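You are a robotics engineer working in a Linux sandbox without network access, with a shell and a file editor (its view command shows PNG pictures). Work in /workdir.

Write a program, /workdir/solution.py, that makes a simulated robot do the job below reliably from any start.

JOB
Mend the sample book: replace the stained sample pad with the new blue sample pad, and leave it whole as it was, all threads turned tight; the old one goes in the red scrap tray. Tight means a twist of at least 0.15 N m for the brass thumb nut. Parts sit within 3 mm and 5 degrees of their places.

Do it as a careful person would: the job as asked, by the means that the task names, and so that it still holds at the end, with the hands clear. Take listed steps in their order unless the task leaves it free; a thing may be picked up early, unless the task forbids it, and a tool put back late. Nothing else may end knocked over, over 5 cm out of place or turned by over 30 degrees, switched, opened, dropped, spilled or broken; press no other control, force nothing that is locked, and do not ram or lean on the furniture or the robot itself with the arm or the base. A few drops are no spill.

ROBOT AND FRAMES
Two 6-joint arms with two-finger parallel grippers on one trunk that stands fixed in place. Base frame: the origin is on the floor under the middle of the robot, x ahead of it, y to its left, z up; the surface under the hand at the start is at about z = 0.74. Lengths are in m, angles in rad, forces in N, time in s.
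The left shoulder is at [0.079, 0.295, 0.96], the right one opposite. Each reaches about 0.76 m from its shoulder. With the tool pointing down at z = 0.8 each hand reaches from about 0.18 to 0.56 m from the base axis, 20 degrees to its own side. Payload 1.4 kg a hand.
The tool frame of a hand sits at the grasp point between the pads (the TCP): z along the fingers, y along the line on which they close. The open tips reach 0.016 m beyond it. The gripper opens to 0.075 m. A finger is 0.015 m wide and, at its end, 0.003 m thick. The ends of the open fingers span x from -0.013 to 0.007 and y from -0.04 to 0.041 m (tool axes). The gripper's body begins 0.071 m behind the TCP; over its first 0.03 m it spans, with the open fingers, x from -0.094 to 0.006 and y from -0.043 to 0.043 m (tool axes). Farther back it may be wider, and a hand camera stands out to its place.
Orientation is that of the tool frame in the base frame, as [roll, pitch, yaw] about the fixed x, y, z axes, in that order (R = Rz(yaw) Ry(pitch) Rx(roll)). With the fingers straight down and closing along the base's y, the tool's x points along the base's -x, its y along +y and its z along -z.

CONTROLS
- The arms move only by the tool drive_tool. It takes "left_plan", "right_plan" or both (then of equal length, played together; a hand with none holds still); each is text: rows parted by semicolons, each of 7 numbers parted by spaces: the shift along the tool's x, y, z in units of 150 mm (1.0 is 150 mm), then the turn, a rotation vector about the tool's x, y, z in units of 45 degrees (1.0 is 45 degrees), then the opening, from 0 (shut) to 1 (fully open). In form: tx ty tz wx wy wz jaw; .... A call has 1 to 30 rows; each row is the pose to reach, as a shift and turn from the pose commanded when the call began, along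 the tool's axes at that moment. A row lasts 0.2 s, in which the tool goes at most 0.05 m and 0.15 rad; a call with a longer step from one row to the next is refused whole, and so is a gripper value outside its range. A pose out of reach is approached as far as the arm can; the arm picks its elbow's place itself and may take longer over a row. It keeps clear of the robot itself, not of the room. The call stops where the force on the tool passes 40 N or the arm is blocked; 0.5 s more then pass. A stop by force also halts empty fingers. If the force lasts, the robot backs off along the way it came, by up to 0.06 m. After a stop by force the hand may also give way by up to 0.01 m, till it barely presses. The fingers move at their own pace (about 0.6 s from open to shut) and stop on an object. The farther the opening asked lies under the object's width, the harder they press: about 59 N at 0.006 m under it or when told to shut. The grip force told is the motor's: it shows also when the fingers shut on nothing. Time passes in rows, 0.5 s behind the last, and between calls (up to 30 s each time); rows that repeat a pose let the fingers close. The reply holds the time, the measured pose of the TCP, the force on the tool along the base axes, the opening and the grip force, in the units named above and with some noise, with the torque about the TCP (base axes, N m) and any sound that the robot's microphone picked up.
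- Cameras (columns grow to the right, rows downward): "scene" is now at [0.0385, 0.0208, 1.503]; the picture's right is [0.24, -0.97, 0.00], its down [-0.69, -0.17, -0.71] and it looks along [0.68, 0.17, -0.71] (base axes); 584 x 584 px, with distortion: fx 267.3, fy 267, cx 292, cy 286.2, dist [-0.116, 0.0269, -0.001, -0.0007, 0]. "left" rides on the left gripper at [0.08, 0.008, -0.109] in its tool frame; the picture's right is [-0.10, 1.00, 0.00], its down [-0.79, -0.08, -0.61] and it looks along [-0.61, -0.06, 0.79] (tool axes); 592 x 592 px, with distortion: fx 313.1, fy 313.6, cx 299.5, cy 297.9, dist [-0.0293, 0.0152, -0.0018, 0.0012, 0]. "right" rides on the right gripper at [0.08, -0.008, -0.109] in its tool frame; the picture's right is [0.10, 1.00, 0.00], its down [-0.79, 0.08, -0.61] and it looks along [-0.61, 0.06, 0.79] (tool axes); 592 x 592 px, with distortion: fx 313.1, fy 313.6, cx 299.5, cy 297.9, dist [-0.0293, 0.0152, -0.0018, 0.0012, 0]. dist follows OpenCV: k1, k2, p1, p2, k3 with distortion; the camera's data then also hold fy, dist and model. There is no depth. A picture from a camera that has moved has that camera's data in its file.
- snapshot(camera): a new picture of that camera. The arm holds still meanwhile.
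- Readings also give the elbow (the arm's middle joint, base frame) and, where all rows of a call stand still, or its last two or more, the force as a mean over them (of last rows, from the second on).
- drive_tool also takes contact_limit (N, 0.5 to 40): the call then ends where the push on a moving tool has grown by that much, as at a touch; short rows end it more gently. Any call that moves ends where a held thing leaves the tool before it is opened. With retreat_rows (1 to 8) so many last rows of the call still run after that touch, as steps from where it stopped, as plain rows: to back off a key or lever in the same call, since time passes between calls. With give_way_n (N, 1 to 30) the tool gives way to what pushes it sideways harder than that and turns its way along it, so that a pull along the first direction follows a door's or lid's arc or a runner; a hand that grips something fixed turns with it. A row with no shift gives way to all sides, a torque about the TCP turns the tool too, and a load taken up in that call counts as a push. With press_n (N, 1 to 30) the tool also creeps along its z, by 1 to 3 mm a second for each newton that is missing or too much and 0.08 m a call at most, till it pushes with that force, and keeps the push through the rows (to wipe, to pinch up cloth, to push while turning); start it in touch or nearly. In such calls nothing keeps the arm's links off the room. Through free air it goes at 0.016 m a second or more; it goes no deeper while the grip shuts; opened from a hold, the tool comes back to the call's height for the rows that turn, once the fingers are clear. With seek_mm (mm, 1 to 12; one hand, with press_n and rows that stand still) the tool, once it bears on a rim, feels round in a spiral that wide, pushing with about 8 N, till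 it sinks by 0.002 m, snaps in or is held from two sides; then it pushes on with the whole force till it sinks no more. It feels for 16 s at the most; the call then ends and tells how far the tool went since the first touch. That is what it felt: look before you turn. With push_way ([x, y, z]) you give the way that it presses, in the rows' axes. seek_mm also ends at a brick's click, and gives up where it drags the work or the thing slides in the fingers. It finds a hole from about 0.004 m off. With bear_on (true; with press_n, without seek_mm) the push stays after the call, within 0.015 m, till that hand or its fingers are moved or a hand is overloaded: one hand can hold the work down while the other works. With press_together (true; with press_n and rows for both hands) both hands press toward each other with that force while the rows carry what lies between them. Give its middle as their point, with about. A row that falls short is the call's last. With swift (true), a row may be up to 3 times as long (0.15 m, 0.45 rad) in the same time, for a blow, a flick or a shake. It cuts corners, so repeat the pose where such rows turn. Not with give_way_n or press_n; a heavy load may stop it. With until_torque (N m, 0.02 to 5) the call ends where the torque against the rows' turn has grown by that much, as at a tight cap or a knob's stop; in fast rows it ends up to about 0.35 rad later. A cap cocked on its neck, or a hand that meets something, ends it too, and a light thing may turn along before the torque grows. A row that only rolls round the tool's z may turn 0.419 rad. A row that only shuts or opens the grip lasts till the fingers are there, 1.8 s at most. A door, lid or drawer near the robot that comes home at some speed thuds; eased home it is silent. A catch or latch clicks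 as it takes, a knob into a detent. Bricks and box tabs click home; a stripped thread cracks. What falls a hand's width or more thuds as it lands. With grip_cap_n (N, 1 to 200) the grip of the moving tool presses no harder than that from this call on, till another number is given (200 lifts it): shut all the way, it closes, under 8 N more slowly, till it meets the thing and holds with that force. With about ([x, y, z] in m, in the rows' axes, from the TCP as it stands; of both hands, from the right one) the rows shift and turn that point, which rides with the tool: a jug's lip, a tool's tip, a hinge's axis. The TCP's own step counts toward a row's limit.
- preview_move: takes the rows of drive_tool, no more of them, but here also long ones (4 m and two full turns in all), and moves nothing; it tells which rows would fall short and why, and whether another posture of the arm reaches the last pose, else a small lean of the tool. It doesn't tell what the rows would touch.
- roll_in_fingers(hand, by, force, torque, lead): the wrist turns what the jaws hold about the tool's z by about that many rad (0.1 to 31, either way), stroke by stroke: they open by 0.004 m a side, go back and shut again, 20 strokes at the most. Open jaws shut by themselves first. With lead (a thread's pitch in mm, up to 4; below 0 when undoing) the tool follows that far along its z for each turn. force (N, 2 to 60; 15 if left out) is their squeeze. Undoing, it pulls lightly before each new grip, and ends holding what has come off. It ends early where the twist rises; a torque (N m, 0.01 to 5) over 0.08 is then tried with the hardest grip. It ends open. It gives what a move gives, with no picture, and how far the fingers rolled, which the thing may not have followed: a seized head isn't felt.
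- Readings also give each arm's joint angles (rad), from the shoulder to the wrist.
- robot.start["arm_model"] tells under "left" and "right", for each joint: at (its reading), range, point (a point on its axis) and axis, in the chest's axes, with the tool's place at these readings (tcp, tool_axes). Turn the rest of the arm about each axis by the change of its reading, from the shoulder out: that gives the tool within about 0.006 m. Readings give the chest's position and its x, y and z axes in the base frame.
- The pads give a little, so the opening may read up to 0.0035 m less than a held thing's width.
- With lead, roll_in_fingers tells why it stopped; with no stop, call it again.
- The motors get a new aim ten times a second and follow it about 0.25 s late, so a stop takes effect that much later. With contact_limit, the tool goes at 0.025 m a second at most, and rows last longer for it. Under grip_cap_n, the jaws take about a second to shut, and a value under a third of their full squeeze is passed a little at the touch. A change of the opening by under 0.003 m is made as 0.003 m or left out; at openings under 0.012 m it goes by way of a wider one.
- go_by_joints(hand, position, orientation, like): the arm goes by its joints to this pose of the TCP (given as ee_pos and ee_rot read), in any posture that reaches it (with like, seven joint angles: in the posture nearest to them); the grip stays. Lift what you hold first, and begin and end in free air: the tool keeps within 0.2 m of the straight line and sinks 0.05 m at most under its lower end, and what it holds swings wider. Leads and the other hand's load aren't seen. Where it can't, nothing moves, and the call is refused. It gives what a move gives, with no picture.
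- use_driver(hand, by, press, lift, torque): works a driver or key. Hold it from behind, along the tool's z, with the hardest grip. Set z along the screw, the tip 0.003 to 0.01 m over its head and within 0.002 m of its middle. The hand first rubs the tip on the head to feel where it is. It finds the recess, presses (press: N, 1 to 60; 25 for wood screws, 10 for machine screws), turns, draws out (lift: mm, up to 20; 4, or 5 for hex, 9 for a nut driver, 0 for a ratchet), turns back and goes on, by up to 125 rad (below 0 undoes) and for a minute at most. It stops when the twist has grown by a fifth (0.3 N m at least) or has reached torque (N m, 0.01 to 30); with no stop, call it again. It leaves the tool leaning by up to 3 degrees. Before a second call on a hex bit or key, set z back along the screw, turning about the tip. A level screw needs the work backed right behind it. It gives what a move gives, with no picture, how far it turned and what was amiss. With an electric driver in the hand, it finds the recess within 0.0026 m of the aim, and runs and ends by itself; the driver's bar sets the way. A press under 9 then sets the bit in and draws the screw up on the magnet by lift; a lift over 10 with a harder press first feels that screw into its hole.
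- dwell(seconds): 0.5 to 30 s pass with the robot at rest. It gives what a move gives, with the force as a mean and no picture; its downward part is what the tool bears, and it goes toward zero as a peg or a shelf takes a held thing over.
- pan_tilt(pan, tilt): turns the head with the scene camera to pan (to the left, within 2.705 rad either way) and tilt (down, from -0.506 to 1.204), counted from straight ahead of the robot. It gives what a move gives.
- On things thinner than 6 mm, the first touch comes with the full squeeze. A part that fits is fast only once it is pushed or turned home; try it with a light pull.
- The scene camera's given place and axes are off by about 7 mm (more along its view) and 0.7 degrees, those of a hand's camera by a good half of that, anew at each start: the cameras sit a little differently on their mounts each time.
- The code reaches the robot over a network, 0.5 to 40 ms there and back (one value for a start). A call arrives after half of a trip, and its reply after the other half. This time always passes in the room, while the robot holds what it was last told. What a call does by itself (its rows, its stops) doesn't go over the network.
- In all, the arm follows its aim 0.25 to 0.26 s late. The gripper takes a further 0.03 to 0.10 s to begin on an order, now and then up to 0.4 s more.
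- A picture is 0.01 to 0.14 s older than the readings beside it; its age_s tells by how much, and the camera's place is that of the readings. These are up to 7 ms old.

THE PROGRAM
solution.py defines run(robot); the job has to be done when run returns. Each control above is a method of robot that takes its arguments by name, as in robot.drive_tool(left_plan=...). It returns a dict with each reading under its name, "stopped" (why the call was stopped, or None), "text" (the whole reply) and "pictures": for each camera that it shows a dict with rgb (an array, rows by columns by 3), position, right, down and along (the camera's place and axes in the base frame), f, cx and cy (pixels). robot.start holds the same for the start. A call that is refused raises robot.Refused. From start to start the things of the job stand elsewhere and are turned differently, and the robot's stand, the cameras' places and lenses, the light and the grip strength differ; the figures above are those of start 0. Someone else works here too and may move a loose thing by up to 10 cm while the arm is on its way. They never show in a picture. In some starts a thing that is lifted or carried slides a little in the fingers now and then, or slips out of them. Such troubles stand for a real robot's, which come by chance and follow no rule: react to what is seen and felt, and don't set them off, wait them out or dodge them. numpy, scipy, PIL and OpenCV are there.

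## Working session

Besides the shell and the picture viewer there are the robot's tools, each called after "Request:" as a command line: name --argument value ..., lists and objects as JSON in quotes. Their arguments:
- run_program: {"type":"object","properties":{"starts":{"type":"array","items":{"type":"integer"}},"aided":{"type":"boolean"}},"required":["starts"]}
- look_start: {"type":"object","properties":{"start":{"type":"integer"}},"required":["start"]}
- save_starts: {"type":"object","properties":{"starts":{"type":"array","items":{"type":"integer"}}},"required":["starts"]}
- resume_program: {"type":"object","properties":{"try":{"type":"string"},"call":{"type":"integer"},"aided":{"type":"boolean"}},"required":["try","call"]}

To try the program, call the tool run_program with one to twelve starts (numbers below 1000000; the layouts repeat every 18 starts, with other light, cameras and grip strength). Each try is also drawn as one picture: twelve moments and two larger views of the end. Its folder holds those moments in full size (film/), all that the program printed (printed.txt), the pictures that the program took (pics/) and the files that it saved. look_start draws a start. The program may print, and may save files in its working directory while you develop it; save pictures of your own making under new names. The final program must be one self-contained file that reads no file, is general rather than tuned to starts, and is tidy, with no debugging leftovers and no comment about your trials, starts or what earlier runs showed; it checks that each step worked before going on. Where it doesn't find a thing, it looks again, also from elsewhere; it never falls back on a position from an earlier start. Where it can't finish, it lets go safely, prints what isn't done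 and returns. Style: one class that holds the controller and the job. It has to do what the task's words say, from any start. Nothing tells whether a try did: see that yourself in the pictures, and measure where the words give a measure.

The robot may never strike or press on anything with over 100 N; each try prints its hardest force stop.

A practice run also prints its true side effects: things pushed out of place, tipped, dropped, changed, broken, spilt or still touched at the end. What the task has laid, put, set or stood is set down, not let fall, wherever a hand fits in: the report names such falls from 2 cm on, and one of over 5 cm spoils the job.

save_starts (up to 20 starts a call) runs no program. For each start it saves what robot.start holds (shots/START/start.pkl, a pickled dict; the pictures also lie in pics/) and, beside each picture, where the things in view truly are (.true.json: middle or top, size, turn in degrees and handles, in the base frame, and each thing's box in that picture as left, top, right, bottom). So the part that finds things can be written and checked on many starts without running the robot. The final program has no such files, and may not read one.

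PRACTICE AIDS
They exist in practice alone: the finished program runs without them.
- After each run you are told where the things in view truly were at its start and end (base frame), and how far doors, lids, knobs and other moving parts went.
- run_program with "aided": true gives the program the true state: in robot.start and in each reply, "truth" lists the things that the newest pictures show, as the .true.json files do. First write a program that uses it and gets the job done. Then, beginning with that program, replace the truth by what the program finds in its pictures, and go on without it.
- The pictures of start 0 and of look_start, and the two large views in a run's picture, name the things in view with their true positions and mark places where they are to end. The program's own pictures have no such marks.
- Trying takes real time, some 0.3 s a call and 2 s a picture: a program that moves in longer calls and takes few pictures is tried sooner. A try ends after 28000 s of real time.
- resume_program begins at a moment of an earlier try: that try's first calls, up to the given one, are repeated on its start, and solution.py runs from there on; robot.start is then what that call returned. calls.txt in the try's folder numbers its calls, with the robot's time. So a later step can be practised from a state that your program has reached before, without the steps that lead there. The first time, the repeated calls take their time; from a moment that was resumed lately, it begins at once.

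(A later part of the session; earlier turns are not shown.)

```bash
cd /workdir; ls; wc -l dev/*.py; for s in 68 69 70 76; do echo "== $s"; grep "Setback\|DROP\|solid\|hole\|Error\|Not done" runs/028_start$s/log.txt | cut -c1-220 | head -30; done
```

```text
dev
pics
runs
shots
solution.py
start0
   106 dev/dbg.py
     8 dev/ed.py
     9 dev/exp.py
    66 dev/exp_dis.py
    62 dev/exp_ins.py
     8 dev/exp_main.py
    30 dev/exp_torque.py
    12 dev/fits.py
    27 dev/lay.py
    57 dev/lib.py
    18 dev/mont.py
   172 dev/p1_geom.py
   291 dev/p2_vis.py
   207 dev/p2b_find.py
   623 dev/p3_ctl.py
   435 dev/p4_job.py
  2131 total
== 68
DROP second nut [413. 232. 825.] book [-71.  12.  84.]
Setback: the second nut slipped out of the fingers.
    solid second nut 0.35 [277.9 207.6 771.4] 85 54
      solid1 truth [([410, 210, 799], -111.0, 0), ([392, 175, 799], 118.0, 0)]
    hole 0.06
    hole 0.05
    hole 0.07
    solid second nut 0.63 [395.1 176.9 795.3] 103 121
      solid2 truth [([410, 210, 799], -111.0, 0), ([392, 175, 799], 118.0, 0)]
    hole 0.01
    hole 0.03
    hole 0.04
    solid second nut 0.83 [392.  175.3 801.8] 2 22
      solid3 truth [([410, 210, 799], -111.0, 0), ([392, 175, 799], 118.0, 0)]
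    hole 0.05
    hole 0.07
    hole 0.20
Setback: the second nut lies out of reach.
    solid second nut 0.82 [392.  175.  802.6] -157 21
      solid4 truth [([410, 210, 799], -111.0, 0), ([392, 175, 799], 118.0, 0)]
    hole 0.04
    hole 0.14
    hole 0.19
Setback: the second nut lies out of reach.
    solid second nut 0.83 [392.3 175.2 801. ] -74 160
      solid5 truth [([410, 210, 799], -111.0, 0), ([392, 175, 799], 118.0, 0)]
    hole 0.03
    hole 0.13
    hole 0.16
Setback: the second nut lies out of reach.
== 69
DROP second nut [384. 151. 822.] book [15. 14. 82.]
Setback: the second nut slipped out of the fingers.
    solid second nut 0.74 [368.6 119.5 801.7] -7 9
      solid1 truth [([406, 213, 799], -108.0, 0), ([368, 120, 804], 109.0, 51)]
    hole 0.22
    hole 0.17
    hole 0.22
Setback: the second nut lies out of reach.
    solid second nut 0.79 [368.3 119.6 804.3] -104 11
      solid2 truth [([406, 213, 799], -108.0, 0), ([368, 120, 804], 109.0, 51)]
    hole 0.24
    hole 0.19
    hole 0.20
Setback: the second nut lies out of reach.
    solid second nut 0.81 [368.1 119.5 804.2] 85 16
      solid3 truth [([406, 213, 799], -108.0, 0), ([368, 120, 804], 109.0, 51)]
    hole 0.24
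    hole 0.20
    hole 0.15
Setback: the second nut lies out of reach.
    solid second nut 0.80 [368.3 119.4 805.2] -98 17
      solid4 truth [([406, 213, 799], -108.0, 0), ([368, 120, 804], 109.0, 51)]
    hole 0.21
    hole 0.20
    hole 0.27
Setback: the second nut lies out of reach.
    solid second nut 0.79 [368.5 119.6 804.4] 87 10
      solid5 truth [([406, 213, 799], -108.0, 0), ([368, 120, 804], 109.0, 51)]
    hole 0.25
    hole 0.19
== 70
DROP second nut [424. 265. 815.] book [-107.   13.   75.]
Setback: the second nut slipped out of the fingers.
    solid second nut 0.63 [407.8 218.4 814.1] 63 150
      solid1 truth [([407, 209, 799], -110.0, 0), ([407, 218, 813], 113.0, 0)]
    hole 0.02
    hole 0.01
    hole 0.01
    solid second nut 0.95 [407.6 217.2 813.5] -106 159
      solid2 truth [([407, 209, 799], -110.0, 0), ([407, 218, 813], 113.0, 0)]
    hole 0.06
    hole 0.09
    hole 0.02
    solid second nut 0.70 [408.  209.  802.4] 16 26
      solid3 truth [([407, 209, 799], -110.0, 0), ([443, 218, 752], -77.0, 90)]
    hole 0.02
    hole 0.05
    hole 0.02
Setback: the second nut lies out of reach.
    solid second nut 0.83 [408.  209.5 801.9] 174 30
      solid4 truth [([407, 209, 799], -110.0, 0), ([443, 218, 752], -77.0, 90)]
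    hole 0.05
    hole 0.11
    hole 0.02
Setback: the second nut lies out of reach.
    solid second nut 0.83 [408.  209.1 802. ] -30 28
      solid5 truth [([407, 209, 799], -110.0, 0), ([443, 218, 752], -77.0, 90)]
    hole 0.05
    hole 0.12
    hole 0.02
Setback: the second nut lies out of reach.
== 76
DROP second nut [395. 176. 822.] book [26. 15. 81.]
Setback: the second nut slipped out of the fingers.
    solid second nut 0.57 [357.5 149.3 805.3] 46 84
      solid1 truth [([415, 249, 799], -105.0, 0), ([358, 150, 804], 38.0, 90)]
    solid second nut 0.65 [357.2 148.7 804.8] 39 81
      solid2 truth [([415, 249, 799], -105.0, 0), ([358, 150, 804], 38.0, 90)]
    solid second nut 0.58 [351.3 237.9 746.1] 28 177
      solid3 truth [([415, 249, 799], -105.0, 0), ([353, 238, 747], -82.0, 180)]
    hole 0.26
    hole 0.90
    hole 0.89
    solid second nut 0.76 [351.6 238.7 746.8] 64 13
      solid4 truth [([415, 249, 799], -105.0, 0), ([353, 238, 747], -82.0, 180)]
    hole 0.80
    hole 0.77
    hole 0.81
Setback: the second nut lies out of reach.
    solid second nut 0.76 [350.8 237.9 747. ] 69 15
      solid5 truth [([415, 249, 799], -105.0, 0), ([353, 238, 747], -82.0, 180)]
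    hole 0.81
    hole 0.77
    hole 0.80
Setback: the second nut lies out of reach.
    solid second nut 0.76 [351.3 238.  746.6] -23 11
      solid6 truth [([415, 249, 799], -105.0, 0), ([353, 238, 747], -82.0, 180)]
    hole 0.74
    hole 0.74
    hole 0.75
Setback: the second nut lies out of reach.
    solid second nut 0.74 [351.2 238.3 746.5] 82 10
```

```bash
cd /workdir; cat dev/p1_geom.py dev/p2_vis.py
```

```text
"""Mend the sample book: swap its stained pad for the new blue one.

The left arm does the work. The scene camera tells roughly where things lie; the
hand camera, calibrated against the fingers and the book, places them exactly by
fitting their edges. The arm is soft, so it presses by aiming beyond what it touches.

Poses are 4 x 4 matrices. The frame of a thing sits in the middle of its underside,
with x along its length and, for the parts of the book, +y toward the posts.
"""
from collections import namedtuple
from contextlib import suppress
from itertools import combinations, islice, product
from types import SimpleNamespace as Record

import cv2
import numpy as np
from numpy.linalg import inv, norm
from scipy.optimize import least_squares
from scipy.spatial.transform import Rotation

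ATTEMPTS = 24
TABLE = 0.74
OPEN = 0.075                        # the widest opening of the jaws
TIP = 0.016                         # how far the fingertips reach beyond the TCP
CAMERA_BOX = ((0, -0.035, -0.16), (0.097, 0.035, -0.096))
STIFFNESS = np.array([80, 80, 80, 10, 10, 10])      # of the joints, in N m per rad
COVER = (0.075, 0.029, 0.008)       # half length, half width, thickness
PAD = (0.074, 0.028, 0.012)
TRAY = (0.12, 0.085, 0.03)
TRAY_WALL = 0.004
BOARD = (0.1, 0.05, 0.012)
STRIPE = 0.011                      # where a pad's plain binding strip begins
PAD_SEAT = 0.032                    # heights in the book
COVER_SEAT = 0.044
NUT_SEAT = 0.052
POST_TOP = 0.060
POSTS = np.array([[-0.05, 0.016, 0.0], [0.05, 0.016, 0.0]])
NUT_RADIUS, NUT_HEIGHT = 0.0121, 0.014
THREAD = 0.005                      # how far a nut travels on its post
LEAD = 0.0008 / (2 * np.pi)         # and how far for each rad
FLAT = np.pi / 6                    # from one flat of a nut to the next
STROKE = 7 * FLAT                   # the longest roll of the wrist
TIGHT, TIGHT_ENOUGH = 0.32, 0.25    # twists in N m, well over the 0.15 that is asked
# A finger's outline as its camera sees it (tool axes, y counted from the pad).
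FINGER = np.array([[-38.1, 1.3, -21.9], [-16.8, -0.1, 1.8], [-4.6, 0, 16], [6.0, 0, 16],
                   [6.2, 2.7, 16], [6.6, 7.3, -11.4], [6.8, 14.3, -28.75]]) / 1000
PLAIN, LIGHT, DARK, YELLOW, BLUE, RUDDY = range(6)  # kinds of edge, by what lies on their inner side
PIECE = 8                           # points in one piece of an edge
AREA = ((0.15, 0.85), (-0.45, 0.8)) # the part of the room that is searched and mapped
CELL = 0.004
# Colours: ranges of pinkness, warmth and lightness, counted from the table's.
MAT = ((-0.1, 0.02), (-0.4, 0.2), (-3, 0.5))
WOOD = ((0.2, 0.36), (0.05, 0.7), (-3, 0.2))
LABEL = ((0.07, 0.18), (-0.15, 0.25), (-0.15, 3))
NAVY = ((0.1, 0.28), (-1.2, -0.14), (-3, 3))
OCHRE = ((0.0, 0.16), (0.25, 0.9), (-3, 3))
GREEN = ((-0.7, -0.1), (-0.3, 0.3), (-3, 3))
BRASS = ((-0.5, -0.03), (0.35, 2), (-3, 3))
RED = ((0.45, 1.5), (-0.1, 1.2), (-3, 3))
Patch = namedtuple("Patch", "half y0 y1 z colour")     # a level rectangle of one colour on a thing


# ---------------------------------------------------------------- poses

def frame(place=(0, 0, 0), turn=(0, 0, 0)):
    pose = np.eye(4)
    pose[:3, :3] = cv2.Rodrigues(np.array(turn, float))[0]
    pose[:3, 3] = place
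    return pose


def upright(place, yaw):
    return frame(place, (0, 0, yaw))


def shifted(pose, by):
    return frame(by) @ pose


def raised(pose, by):
    return shifted(pose, (0, 0, by))


def withdrawn(hand, by):
    """A hand's pose raised as steeply as is possible without moving along the line of its jaws."""
    up = (0, 0, 1) - hand[2, 1] * hand[:3, 1]
    return shifted(hand, by * up / norm(up))


def at_height(pose, z):
    return raised(pose, z - pose[2, 3])


def levelled(pose, z=None):
    return upright((*pose[:2, 3], pose[2, 3] if z is None else z), yaw_of(pose))


def apart(a, b):
    return norm((a - b)[:2, 3])


def apply(pose, points):
    return np.asarray(points, float) @ pose[:3, :3].T + pose[:3, 3]


def twist(pose):
    return np.r_[pose[:3, 3], Rotation.from_matrix(pose[:3, :3]).as_rotvec()]


def yaw_of(pose):
    return np.arctan2(pose[1, 0], pose[0, 0])


def tilt_of(pose):
    return np.arccos(np.clip(pose[2, 2], -1, 1))


def wrap(angle):
    return (angle + np.pi) % (2 * np.pi) - np.pi


def hand_pose(place, heading, pitch=0.0):
    """Fingers down, the camera looking toward heading; pitch swings them that way."""
    return upright(place, heading) @ frame(turn=(0, np.pi - pitch, 0))


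def heading_of(hand):
    return np.arctan2(-hand[0, 1], hand[1, 1])


# ---------------------------------------------------------------- the arm's geometry

def arm_geometry(start, side):
    """Axes, lengths and limits of an arm in the base frame, the joints of both counted the same way round."""
    model, used = start["arm_model"][side], [0, 1, 3, 4, 5, 6]
    signs = np.ones(6) if side == "left" else np.array([-1, 1, 1, 1, -1, -1])
    chest = np.array(start["chest position"])
    points, axes = np.array(model["point"])[used] + chest, np.array(model["axis"])[used] * signs[:, None]
    tool = frame(model["tcp"] + chest, Rotation.from_matrix(np.array(model["tool_axes"]).T).as_rotvec())
    wrist = points[5] + axes[5] * ((points[4] - points[5]) @ axes[5])
    arm = Record(side=side, points=points, axes=axes, at=np.array(model["at"])[used] * signs, tool=tool,
                 limits=np.sort(np.array(model["range"])[used] * signs[:, None]), wrist=apply(inv(tool), wrist),
                 base=np.r_[points[0, :2], points[1, 2]], out=norm((points[1] - points[0])[:2]),
                 upper=norm(points[2] - points[1]), fore=norm(points[3] - points[2]),
                 link=norm(wrist - points[3]), zero=np.zeros(6))
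    arm.zero = arm.at - joints_for(arm, tool)[0]
    return arm


def tool_for(arm, joints):
    pose = np.eye(4)
    for point, axis, angle in zip(arm.points, arm.axes, joints - arm.at):
        pose = pose @ frame(point, axis * angle) @ frame(-point)
    return pose @ arm.tool


def joints_for(arm, tool):
    """The joint angles for a tool pose, and the reach that is left over."""
    wrist = apply(tool, arm.wrist) - arm.base
    bearing = np.arctan2(wrist[1], wrist[0])
    axes = upright((0, 0, 0), -bearing)[:3, :3] @ tool[:3, :3]
    slope = np.pi - np.arctan2(axes[0, 2], -axes[2, 2])
    out = norm(wrist[:2]) - arm.out - arm.link * np.sin(slope)
    up = wrist[2] - arm.link * np.cos(slope)
    span = np.hypot(out, up)
    elbow = np.arccos(np.clip((span ** 2 - arm.upper ** 2 - arm.fore ** 2) / (2 * arm.upper * arm.fore), -1, 1))
    shoulder = np.arctan2(out, up) - np.arctan2(arm.fore * np.sin(elbow), arm.upper + arm.fore * np.cos(elbow))
    joints = [-bearing, shoulder, elbow, slope - shoulder - elbow,
              np.arcsin(np.clip(axes[1, 2], -1, 1)), np.arctan2(-axes[1, 0], axes[1, 1])]
    return joints + arm.zero, arm.upper + arm.fore - span


# ---------------------------------------------------------------- cameras

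def view_of(picture):
    axes = np.array([picture["right"], picture["down"], picture["along"]]).T
    return Record(pose=frame(picture["position"], Rotation.from_matrix(axes).as_rotvec()),
                  rgb=np.asarray(picture["rgb"], np.float32), hidden=None,
                  focus=np.array([picture["f"], picture.get("fy", picture["f"])]),
                  centre=np.array([picture["cx"], picture["cy"]]),
                  dist=np.array(picture.get("dist", np.zeros(5)), float))


def project(view, points, pose=np.eye(4)):
    """The pixels of points that are given in the frame pose."""
    seen = apply(inv(view.pose) @ pose, points)
    x, y = np.moveaxis(seen[..., :2] / np.maximum(seen[..., 2:], 1e-3), -1, 0)
    k1, k2, p1, p2, k3 = view.dist
    r = np.minimum(x * x + y * y, 4)
    gain = 1 + r * (k1 + r * (k2 + r * k3))
    return np.stack([x * gain + 2 * p1 * x * y + p2 * (r + 2 * x * x),
                     y * gain + 2 * p2 * x * y + p1 * (r + 2 * y * y)], -1) * view.focus + view.centre


def sample(image, pixels):
    grid = pixels.reshape(-1, pixels.shape[-2], 2).astype(np.float32)
    values = cv2.remap(image, grid, None, cv2.INTER_LINEAR, borderMode=cv2.BORDER_REPLICATE)
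    return values.reshape(pixels.shape[:-1] + image.shape[2:])


def in_sight(view, pixels):
    rows, columns = view.rgb.shape[:2]
    inside = (pixels > 3).all(-1) & (pixels < [columns - 4, rows - 4]).all(-1)
    return inside if view.hidden is None else inside & (sample(view.hidden, pixels) == 0)


def box_corners(low, high):
    return np.array([[x, y, z] for x in (low[0], high[0]) for y in (low[1], high[1]) for z in (low[2], high[2])])


def hull_mask(view, pose, solids):
    """The pixels that convex solids hide, with a small margin."""
    mask = np.zeros(view.rgb.shape[:2], np.uint8)
    for corners in solids:
        cv2.fillConvexPoly(mask, cv2.convexHull(project(view, corners, pose).astype(np.int32)), 255)
    return cv2.dilate(mask, np.ones((7, 7), np.uint8))


def gripper_solids(opening):
    finger = np.vstack([FINGER, [[0.007, 0.023, -0.056], [0.007, 0, -0.056], [-0.09, 0, -0.056]]])
    half = opening / 2
    return [(finger + [0, half, 0]) * [1, side, 1] for side in (1, -1)] + [
        box_corners((-0.09, -half - 0.025, -0.15), (0.007, half + 0.025, -0.054))]


# ---------------------------------------------------------------- edge models

def line(a, b, outward, kind, step=0.012):
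    a, b = np.array(a, float), np.array(b, float)
    count = max(1, int(norm(b - a) / step + 0.3)) * PIECE
    points = a + np.arange(1, count + 1)[:, None] / (count + 1) * (b - a)
    return [(piece, np.tile(np.array(outward, float), (PIECE, 1)), kind) for piece in points.reshape(-1, PIECE, 3)]


def rectangle(half_x, y0, y1, z, kind):
    pieces = []
    for side, y in ((-1, y0), (1, y1)):
        pieces += line((-half_x, y, z), (half_x, y, z), (0, side, 0), kind)
        pieces += line((side * half_x, y0, z), (side * half_x, y1, z), (side, 0, 0), kind, 0.008)
    return pieces


def arc(centre, radius, kind, count, middle=0.0, span=2 * np.pi):
    angles = middle + span * ((np.arange(count * PIECE) + 0.5) / (count * PIECE) - 0.5)
    outward = np.stack([np.cos(angles), np.sin(angles), 0 * angles], -1).reshape(count, PIECE, 3)
    return [(centre + radius * piece, piece, kind) for piece in outward]


def facing_edges(eye, size, z):
    """The level edges at height z on those sides of a slab that face the eye."""
    (x, y, _), pieces = size, []
    for side in (1, -1):
        if side * eye[0] > x + 0.02:
            pieces += line((side * x, -y, z), (side * x, y, z), (side, 0, 0), PLAIN, 0.01)
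        if side * eye[1] > y + 0.02:
            pieces += line((-x, side * y, z), (x, side * y, z), (0, side, 0), PLAIN, 0.015)
    return pieces


def corner_edges(eye, size, z0, z1):
    """The upright edges of a slab that belong to its outline."""
    x, y, _ = size
    return [piece for a in (1, -1) for b in (1, -1) if (a * eye[0] > x) != (b * eye[1] > y)
            for piece in line((a * x, b * y, z0), (a * x, b * y, z1), (a, b, 0), PLAIN)]


def nut_edges(eye, foot):
    """A nut's bright chamfer, its far and near rims and its flanks."""
    toward = np.arctan2(eye[1] - foot[1], eye[0] - foot[0])
    low, high = foot + [0, 0, 0.0032], foot + [0, 0, 0.0122]
    pieces = (arc(high, NUT_RADIUS, LIGHT, 6, toward, 2.2) + arc(low, NUT_RADIUS, YELLOW, 5, toward, 3.0)
              + arc(high + [0, 0, 0.0007], NUT_RADIUS, YELLOW, 7, toward + np.pi, 3.0))
    for side in (1, -1):
        out = side * np.array([-np.sin(toward), np.cos(toward), 0])
        pieces += line(low + NUT_RADIUS * out, high + NUT_RADIUS * out, out, YELLOW)
    return pieces


def cover_edges(z):
    return (rectangle(COVER[0], -COVER[1], COVER[1], z, PLAIN)
            + rectangle(0.0503, -0.0233, -0.001, z + 0.0004, LIGHT))


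def model_of(pieces, knobs=()):
    points, outward, kinds = (np.array(column) for column in zip(*pieces))
    return Record(points=points, outward=outward, kinds=kinds, knobs=knobs)


def finger_model(opening):
    pieces = []
    for side in (1, -1):
        corners = (FINGER + [0, opening / 2, 0]) * [1, side, 1]
        for i, count in enumerate((4, 4, 2, 1, 4, 5)):
            outward = (0, -side, 0) if i < 3 else (1, 0, 1) if i == 3 else (0, side, 0)
            edge = line(corners[i], corners[i + 1], outward, DARK, norm(corners[i + 1] - corners[i]) / count)
            pieces += edge * (2 if i == 3 else 1)
    return lambda eye: model_of(pieces)


def book_model(top, nuts=(), tight=False):
    """The book stacked up to the height top, with nuts on the posts that are named."""
    def model(eye):
        pieces = cover_edges(top) if top > NUT_SEAT - 0.001 else rectangle(PAD[0], -PAD[1], PAD[1], top, PLAIN)
        pieces += facing_edges(eye, COVER, 0.0012) + facing_edges(eye, PAD, 0.0207)
        pieces += corner_edges(eye, PAD, COVER[2], min(top, COVER_SEAT))
        feet = [POSTS[post] + [0, 0, top] for post in nuts]
        for foot in feet:
            pieces += nut_edges(eye, foot)[11:18:2] if tight else []
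        return model_of(pieces, feet)
    return model


def hole_edges(z):
    return [piece for post in POSTS for piece in arc(post + [0, 0, z], 0.0033, DARK, 5)]


def outline(eye, size, hue, rounding=0.0):
    """The level edges that part a box from what lies round it in the picture."""
    (x, y, z), pieces = size, []
    for side in (1, -1):
        end, flank = (0 if side * eye[0] > x else z), (0 if side * eye[1] > y else z)
        pieces += line((side * x, rounding - y, end), (side * x, y - rounding, end), (side, 0, 0), hue, 0.008)
        pieces += line((rounding - x, side * y, flank), (x - rounding, side * y, flank), (0, side, 0), hue)
    return pieces


def pad_marks():
    """A pad's holes, and the edge of its binding strip."""
    x, _, z = PAD
    return hole_edges(z) + line((-x, STRIPE, z), (x, STRIPE, z), (0, 1, 0), PLAIN, 0.018)


def blue_pad_model(eye):
    return model_of(pad_marks() + outline(eye, PAD, BLUE))


def pale_pad_model(eye):
    return model_of(pad_marks() + rectangle(PAD[0], -PAD[1], PAD[1], PAD[2], PLAIN))


def tray_model(eye):
    return model_of(outline(eye, TRAY, RUDDY, 0.02))


def cover_model(eye):
    return model_of(cover_edges(COVER[2]) + hole_edges(COVER[2]))


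def nut_model(eye):
    return model_of(nut_edges(eye, np.zeros(3)))


# ---------------------------------------------------------------- edge fitting

def behind_nut(points, eye, foot):
    rays = points - eye
    rays = np.where(np.abs(rays) < 1e-9, 1e-9, rays)
    a = (foot - [NUT_RADIUS, NUT_RADIUS, 0] - eye) / rays
    b = (foot + [NUT_RADIUS, NUT_RADIUS, NUT_HEIGHT] - eye) / rays
    enter, leave = np.minimum(a, b).max(-1), np.maximum(a, b).min(-1)
    return (enter < leave) & (enter < 1) & (leave > 0)


def edge_profiles(view, pose, shape, reach):
    """How strongly the colour steps, up to reach pixels beside each visible piece of edge."""
    eye = (inv(pose) @ view.pose)[:3, 3]
    model = shape(eye)
    pixels = project(view, model.points, pose)
    visible = in_sight(view, pixels)
    for foot in model.knobs:
        visible &= ~behind_nut(model.points, eye, foot) | (model.kinds == YELLOW)[:, None]
    keep = visible.all(1)
    if keep.sum() < 4:
        return None
    points, outward, kinds, pixels = model.points[keep], model.outward[keep], model.kinds[keep], pixels[keep]
    normals = np.gradient(pixels, axis=1)[..., ::-1] * [-1, 1]
    normals /= norm(normals, axis=-1, keepdims=True) + 1e-9
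    away = project(view, points + 1e-4 * outward, pose) - pixels
    normals *= np.where((away * normals).sum(-1, keepdims=True) < 0, -1, 1)
    fine = 2 if reach < 10 else 1
    offsets = np.arange(-reach - 1, reach + 1.01, 1 / fine)
    colours = sample(view.rgb, pixels[:, :, None] + normals[:, :, None] * offsets[:, None]).mean(1)
    level = cv2.blur(colours, (4 * fine + 1, 1))[:, fine:-fine] if reach > 4 else colours.mean(1, keepdims=True)
    red, green, blue = np.moveaxis((colours[:, :-2 * fine] - colours[:, 2 * fine:]) / (level + 20), -1, 0)
    light, yellow = (red + green + blue) / 3, (red + green) / 2 - blue
    step = np.sqrt(light ** 2 + 4 * (red - green) ** 2 + 2 * yellow ** 2)
    slopes = [((project(view, points, pose @ frame(e[:3], e[3:])) - pixels) * normals).sum(-1).mean(1) / 1e-5
              for e in np.eye(6) * 1e-5]
    strength = np.choose(kinds[:, None], [step, light, -light, 1.3 * yellow, -1.3 * yellow, red - green]).clip(0)
    peaks = np.zeros_like(strength)
    middle = strength[:, 1:-1]
    peaks[:, 1:-1] = middle * ((middle >= strength[:, :-2]) & (middle > strength[:, 2:]))
    return Record(offsets=offsets[fine:-fine], strength=strength, peaks=peaks, kinds=kinds,
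                  slopes=np.stack(slopes, -1), pixels=pixels)


def best_shift(edges, moved, stiffness, scatter, blurs, count):
    """From many random poses, let the edges pull the model; return the shift that fits best."""
    label = (edges.kinds == LIGHT)[:, None]
    merit = edges.peaks ** 2 / (edges.peaks ** 2 + np.where(label, 0.3, 0.12) ** 2) * np.where(label, 2, 1)
    shifts = np.random.default_rng(0).standard_normal((count, 6)) @ np.linalg.cholesky(scatter).T
    shifts[0] = 0
    offsets, rows = edges.offsets, np.arange(len(merit))
    for blur in blurs:
        near = merit[:, None, :] * np.exp(-0.5 * ((offsets[:, None] - offsets) / blur) ** 2)
        pull, aim = near.max(-1), offsets[near.argmax(-1)]
        for last in (False, False, False, True):
            index = np.rint((shifts @ edges.slopes.T - offsets[0]) / (offsets[1] - offsets[0])).astype(int)
            inside = index.clip(0, len(offsets) - 1)
            weights = pull[rows, inside] * (index == inside)
            if not last:
                pulls = weights[..., None] * edges.slopes / blur ** 2
                total = (pulls * aim[rows, inside][..., None]).sum(1) - stiffness @ moved
                shifts = np.linalg.solve(pulls.transpose(0, 2, 1) @ edges.slopes + stiffness, total[..., None])[..., 0]
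    strain = np.einsum("ni,ij,nj->n", shifts + moved, stiffness, shifts + moved)
    return shifts[(weights.sum(1) - 0.3 * strain).argmax()]


def fit_edges(view, guess, shape, doubt):
    """The pose near guess at which shape matches the picture; doubt is guess's covariance.

    share is the part of the visible edges that match, count their number, and
    firmness the information that they give about the pose.
    """
    pose, stiffness = guess, inv(doubt)
    nothing = Record(pose=guess, share=0.0, count=0.0, firmness=np.zeros((6, 6)))
    edges = edge_profiles(view, pose, shape, 3)
    if edges is None:
        return nothing
    reach = int(np.clip(2.5 * np.sqrt(((edges.slopes @ doubt) * edges.slopes).sum(1).max()), 12, 60))
    narrow = inv(stiffness + np.diag(np.repeat([0.002, 0.03], 3) ** -2.0))
    for span, scatter, blurs, count in ((reach, doubt, (6, 3, 1.5), 400), (12, narrow, (3, 1.5, 1), 100),
                                        (6, narrow / 4, (1.5, 0.8), 40)):
        edges = edge_profiles(view, pose, shape, span)
        if edges is None:
            return nothing
        shift = best_shift(edges, twist(inv(guess) @ pose), stiffness, scatter, blurs, count)
        pose = pose @ frame(shift[:3], shift[3:])
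    for _ in range(4):
        edges = edge_profiles(view, pose, shape, 3)
        if edges is None:
            return nothing
        near = edges.peaks * np.exp(-0.5 * (edges.offsets / 1.5) ** 2)
        index = near.argmax(1).clip(1, len(edges.offsets) - 2)
        a, b, c = (edges.strength[np.arange(len(index)), index + k] for k in (-1, 0, 1))
        misses = edges.offsets[index] + 0.5 * (0.5 * (a - c) / np.minimum(a - 2 * b + c, -1e-9)).clip(-1, 1)
        merit = (near.max(1) > 0) * b ** 2 / (b ** 2 + 0.1 ** 2)
        shift, moved = np.zeros(6), twist(inv(guess) @ pose)
        for _ in range(4):
            weights = merit / (1 + ((misses - edges.slopes @ shift) / 0.7) ** 2) ** 2
            pulls = edges.slopes.T * weights / 0.4 ** 2
            shift = np.linalg.solve(pulls @ edges.slopes + stiffness, pulls @ misses - stiffness @ moved)
        pose = pose @ frame(shift[:3], shift[3:])
    return Record(pose=pose, share=weights.mean(), count=weights.sum(), firmness=pulls @ edges.slopes)


def doubt_of(across, height, tilt, yaw, about=(0, 0, 0)):
    """The covariance of a pose that may be shifted, and turned about a point of its own."""
    lever = np.eye(6)
    lever[:3, 3:] = np.cross(np.eye(3), about)
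    return lever @ np.diag(np.array([across, across, height, tilt, tilt, yaw]) ** 2) @ lever.T
```

```bash
cd /workdir; cat dev/p2b_find.py
```

```text
# ---------------------------------------------------------------- finding things by their colours

def grid_over(area):
    x, y = np.meshgrid(*(np.arange(low, high, CELL) for low, high in area), indexing="ij")
    return np.stack([x, y, np.full_like(x, TABLE)], -1)


def cells_of(points):
    """Where points lie on a map of AREA, as column and row."""
    return (points[..., 1::-1] - (AREA[1][0], AREA[0][0])) / CELL


def tints(rgb, seen):
    """Pinkness, warmth and lightness, counted from those of the table."""
    colours = np.log(rgb + 6) @ np.array([[0.8, 0.58, 0], [-1.38, 0.22, 1], [0.58, -0.8, 0]], np.float32)
    table = np.array([-0.16, 0, 0])
    for width in (0.1, 0.07, 0.05, 0.04):
        near = colours[seen & (np.abs(colours[..., 0] - table[0]) < width)]
        table = np.median(near, 0) if len(near) else table
    return colours - table


def top_view(view, grid):
    """The picture laid on a level grid: its colours, and where they were seen."""
    pixels = project(view, grid)
    seen = in_sight(view, pixels) & (apply(inv(view.pose), grid)[..., 2] > 0.05)
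    blurred = cv2.GaussianBlur(view.rgb, (0, 0), 0.3 * CELL * view.focus[0] / (view.pose[2, 3] - TABLE + 0.05))
    return tints(sample(blurred, pixels), seen), seen


def likeness(colours, colour):
    """From 0 to 1, how well colours lie within the ranges of colour."""
    low, high = np.array(colour).T
    beyond = np.maximum(low - colours, colours - high).clip(0) / (0.03, 0.06, 0.12)
    return np.exp(-0.5 * (beyond ** 2).sum(-1)).astype(np.float32)


def mean_under(mask, values, seen):
    """For each cell, the mean of values under the mask; what isn't seen counts a little against it."""
    total, count = (cv2.filter2D(image.astype(np.float32), -1, mask, borderType=cv2.BORDER_CONSTANT)
                    for image in (values * seen, seen))
    return total / (0.7 * count + 0.3 * mask.sum())


def spot(view, thing, grid, allowed=1):
    """The poses on a level grid at which a thing's patches of colour match the picture, the best first."""
    levels = [top_view(view, grid + (0, 0, patch.z)) for patch in thing.patches]
    likes = [likeness(colours, patch.colour) for (colours, _), patch in zip(levels, thing.patches)]
    length, width, _ = thing.size
    steps = int((np.hypot(length, width) + 0.02) / CELL)
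    x, y = np.mgrid[-steps:steps + 1, -steps:steps + 1] * CELL
    yaws, scores = np.arange(0, 2 * np.pi, np.pi / 22.5) if length > width else np.zeros(1), []
    for yaw in yaws:
        along, across = np.abs(x * np.cos(yaw) + y * np.sin(yaw)), y * np.cos(yaw) - x * np.sin(yaw)
        depth = np.minimum(length - along, width - np.abs(across)) / CELL
        score = 1 - 0.7 * mean_under((depth + 3.5).clip(0, 1) - (depth + 0.5).clip(0, 1), np.max(likes, 0), levels[0][1])
        for patch, like, level in zip(thing.patches, likes, levels):
            depth = np.min([patch.half - along, across - patch.y0, patch.y1 - across], 0) / CELL
            score = score * mean_under((depth + 0.5).clip(0, 1), like, level[1])
        scores.append(score * allowed)
    best, turned, matches = np.max(scores, 0), np.argmax(scores, 0), []
    while len(matches) < 3 and best.max() > 0.25:
        cell = np.unravel_index(best.argmax(), best.shape)
        matches.append(Record(score=best[cell], pose=upright(grid[cell], yaws[turned[cell]])))
        best[norm(grid - grid[cell], axis=-1) < length + width] = 0
    return matches


def right_way_round(view, pose, top):
    """Of a slab's two poses, the one that has its patterned side toward -y."""
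    x, y = np.meshgrid(np.arange(-0.034, 0.034, 0.0007), np.arange(0.013, 0.0255, 0.0007))
    roughness = []
    for side in (-1, 1):
        pixels = project(view, np.stack([x, side * y, np.full_like(x, top)], -1), pose)
        light = np.log(sample(view.rgb, pixels).mean(-1) + 6)
        grain = np.abs(cv2.blur(light, (2, 2)) - cv2.blur(light, (8, 8)))[in_sight(view, pixels)]
        roughness.append(np.median(grain) if grain.size else np.nan)
    return pose @ upright((0, 0, 0), np.pi) if roughness[1] > roughness[0] else pose


def skin_of(size):
    """Points on a slab or a nut, counted from its middle, with normals as long as the areas they stand for."""
    counts = (12, 5, 2) if size[0] > size[1] else (4, 4, 3)
    ticks = [(np.arange(count) + 0.5) / count * 2 - 1 for count in counts]
    half, points, normals = np.array(size) * (1, 1, 0.5), [], []
    for axis, side in product(range(3), (1, -1)):
        face = np.array(list(product(*ticks[:axis], [side], *ticks[axis + 1:])))
        normal = np.tile(side * np.eye(3)[axis], (len(face), 1))
        if size[0] == size[1]:
            face[:, :2] *= (np.abs(face[:, :2]).max(1) / norm(face[:, :2], axis=1))[:, None]
            face, normal = (face, normal) if axis == 2 else (face * (1, 1, 0.8), face * (0.8, 0.8, 0))
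        points.append(face * half)
        normals.append(normal * 4 * half.prod() / half[axis] / len(face))
    return np.vstack(points), np.vstack(normals)


def silhouette(view, thing):
    """From -1 to 1, how much each pixel has the colours of a thing; 0 where nothing is seen."""
    seen = np.pad(view.hidden[3:-3, 3:-3] == 0, 3)
    colours = tints(cv2.GaussianBlur(view.rgb, (0, 0), 1.5), seen)
    like = np.max([likeness(colours, patch.colour) for patch in thing.patches], 0)
    return cv2.GaussianBlur((2 * like - 1) * seen, (0, 0), 1.5 + 50 * thing.size[0]) * seen


def fit_solid(views, thing, places):
    """The pose, any way up and near one of places, that best fills a thing's silhouettes, and how well (up to 1)."""
    masks, (points, normals) = [silhouette(view, thing) for view in views], skin_of(thing.size)

    def covered(turns, middles):
        spots, gain, total = points @ turns.transpose(0, 2, 1) + middles[:, None], 0, 0
        for view, mask in zip(views, masks):
            rays = (view.pose[:3, 3] - middles)[:, None] @ turns - points
            areas = (rays * normals).sum(-1).clip(0) / norm(rays, axis=-1) ** 3
            gain, total = gain + (areas * sample(mask, project(view, spots))).sum(1), total + areas.sum(1)
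        return gain - 50 * total * (TABLE - 0.002 - spots[..., 2].min(1)).clip(0), total

    chance, count = np.random.default_rng(0), 160
    odds = np.exp(3 * sum(sample(mask, project(view, places[:, None]))[:, 0] for view, mask in zip(views, masks)))
    middles = places[chance.choice(len(places), count, p=odds / odds.sum())]
    turns = Rotation.from_euler("xyz", chance.uniform(-1, 1, (count, 3)) * (1.6, 0.3, np.pi)).as_matrix()
    gains = covered(turns, middles)[0]
    for beat, scale in enumerate(np.geomspace(1, 0.04, 200)):
        sway = chance.normal(0, 0.012 * scale, (2, count, 3))
        tried = (turns @ Rotation.from_rotvec(sway[0] / np.take(thing.size, (1, 0, 0))).as_matrix(), middles + sway[1])
        gain = covered(*tried)[0]
        better = gain > gains
        turns[better], middles[better], gains[better] = tried[0][better], tried[1][better], gain[better]
        if beat % 20 == 19:
            fittest = np.tile(np.argsort(-gains)[:count // 2], 2)
            turns, middles, gains = turns[fittest], middles[fittest], gains[fittest]
    pose = frame(middles[0], Rotation.from_matrix(turns[0]).as_rotvec()) @ frame((0, 0, -thing.size[2] / 2))
    return pose, gains[0] / covered(turns[:1], middles[:1])[1][0]


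def shows_hole(view, pose):
    """Whether the upper face of a nut at pose has a dark middle."""
    x, y = np.mgrid[-8:8.1:0.5, -8:8.1:0.5] / 1000
    light = sample(view.rgb, project(view, np.stack([x, y, np.full_like(x, NUT_HEIGHT)], -1), pose)).mean(-1)
    closed = cv2.morphologyEx(light, cv2.MORPH_CLOSE, cv2.getStructuringElement(cv2.MORPH_ELLIPSE, (15, 15)))
    darkness = cv2.blur(1 - light / (closed + 1), (5, 5))[np.hypot(x, y) < 0.004].max()
    print(f'    hole {darkness:.2f}')  #DBG
    return darkness > 0.3


# ---------------------------------------------------------------- things

def thing_of(name, size, shape, patches, **more):
    """floors are the heights at which it may lie, hold that of the fingertips on it, seat its own in the book.

    A thing is astray when it may have fallen, and so may lie anywhere and any way up.
    """
    usual = dict(pose=None, astray=False, floors=(0.0,), hold=0.001, seat=PAD_SEAT, least_share=0.4)
    return Record(name=name, size=size, shape=shape, patches=patches, **{**usual, **more})


def turned_over(thing, pose):
    return pose @ frame((0, 0, thing.size[2]), (0, np.pi, 0))


def coat(size, colour, *heights):
    return [Patch(size[0], -size[1], size[1], z, colour) for z in heights]


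def corners_of(thing):
    x, y, z = thing.size
    return box_corners((-x, -y, 0), (x, y, z))


def points_in(solids):
    """Points that fill convex solids."""
    shares = np.linspace(0, 1, 13)[:, None]
    return np.vstack([a + shares * (b - a) for corners in solids for a, b in combinations(corners, 2)])


def gap_to(thing, points):
    """How far points lie outside a thing's box, or from the walls of the tray."""
    x, y, z = thing.size
    beyond = np.abs(apply(inv(thing.pose), points) - (0, 0, z / 2)) - (x, y, z / 2)
    if thing.size == TRAY:
        return np.maximum(beyond.max(-1), -beyond[..., :2].max(-1) - TRAY_WALL)
    return beyond.max(-1)


def top_under(thing, points):
    """For each point, the height of a thing if that is under it or close by, else the table's."""
    base = inv(levelled(thing.pose, 0))
    corners, points = apply(base @ thing.pose, corners_of(thing)), apply(base, points)
    over = ((points > corners.min(0) - 0.012) & (points < corners.max(0) + 0.012))[:, :2].all(1)
    return np.where(over, corners[:, 2].max(), TABLE)


def grips_on(thing):
    """Poses of the hand on a thing: upright on its middle first, then leaning and toward an end."""
    length, width, _ = thing.size
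    offsets, headings = ((0, 0.02, 0.04, 0.057), (0, 4)) if length > width else ((0,), (0, -1, 1, -2, 2, -3, 3, 4))
    for pitch, offset in sorted(product((0, 0.2, 0.38, 0.55, 0.7), offsets), key=lambda pair: pair[0] + 11 * pair[1]):
        height = thing.hold + TIP * np.cos(pitch) + 0.006 * np.sin(pitch)
        for heading in headings:
            yield upright((0, 0, 0), heading * np.pi / 4) @ hand_pose((-offset, 0, height), 0, pitch)


def grips_round(nut, pitches=np.pi / 24 * np.arange(-24, 24), headings=(0, np.pi)):
    """Poses of the hand on the middle of a nut, from all round its y axis."""
    for pitch, heading in product(pitches, headings):
        yield hand_pose((0, 0, nut.size[2] / 2), heading, pitch) @ frame((-0.001, 0, 0.004 - TIP))
```

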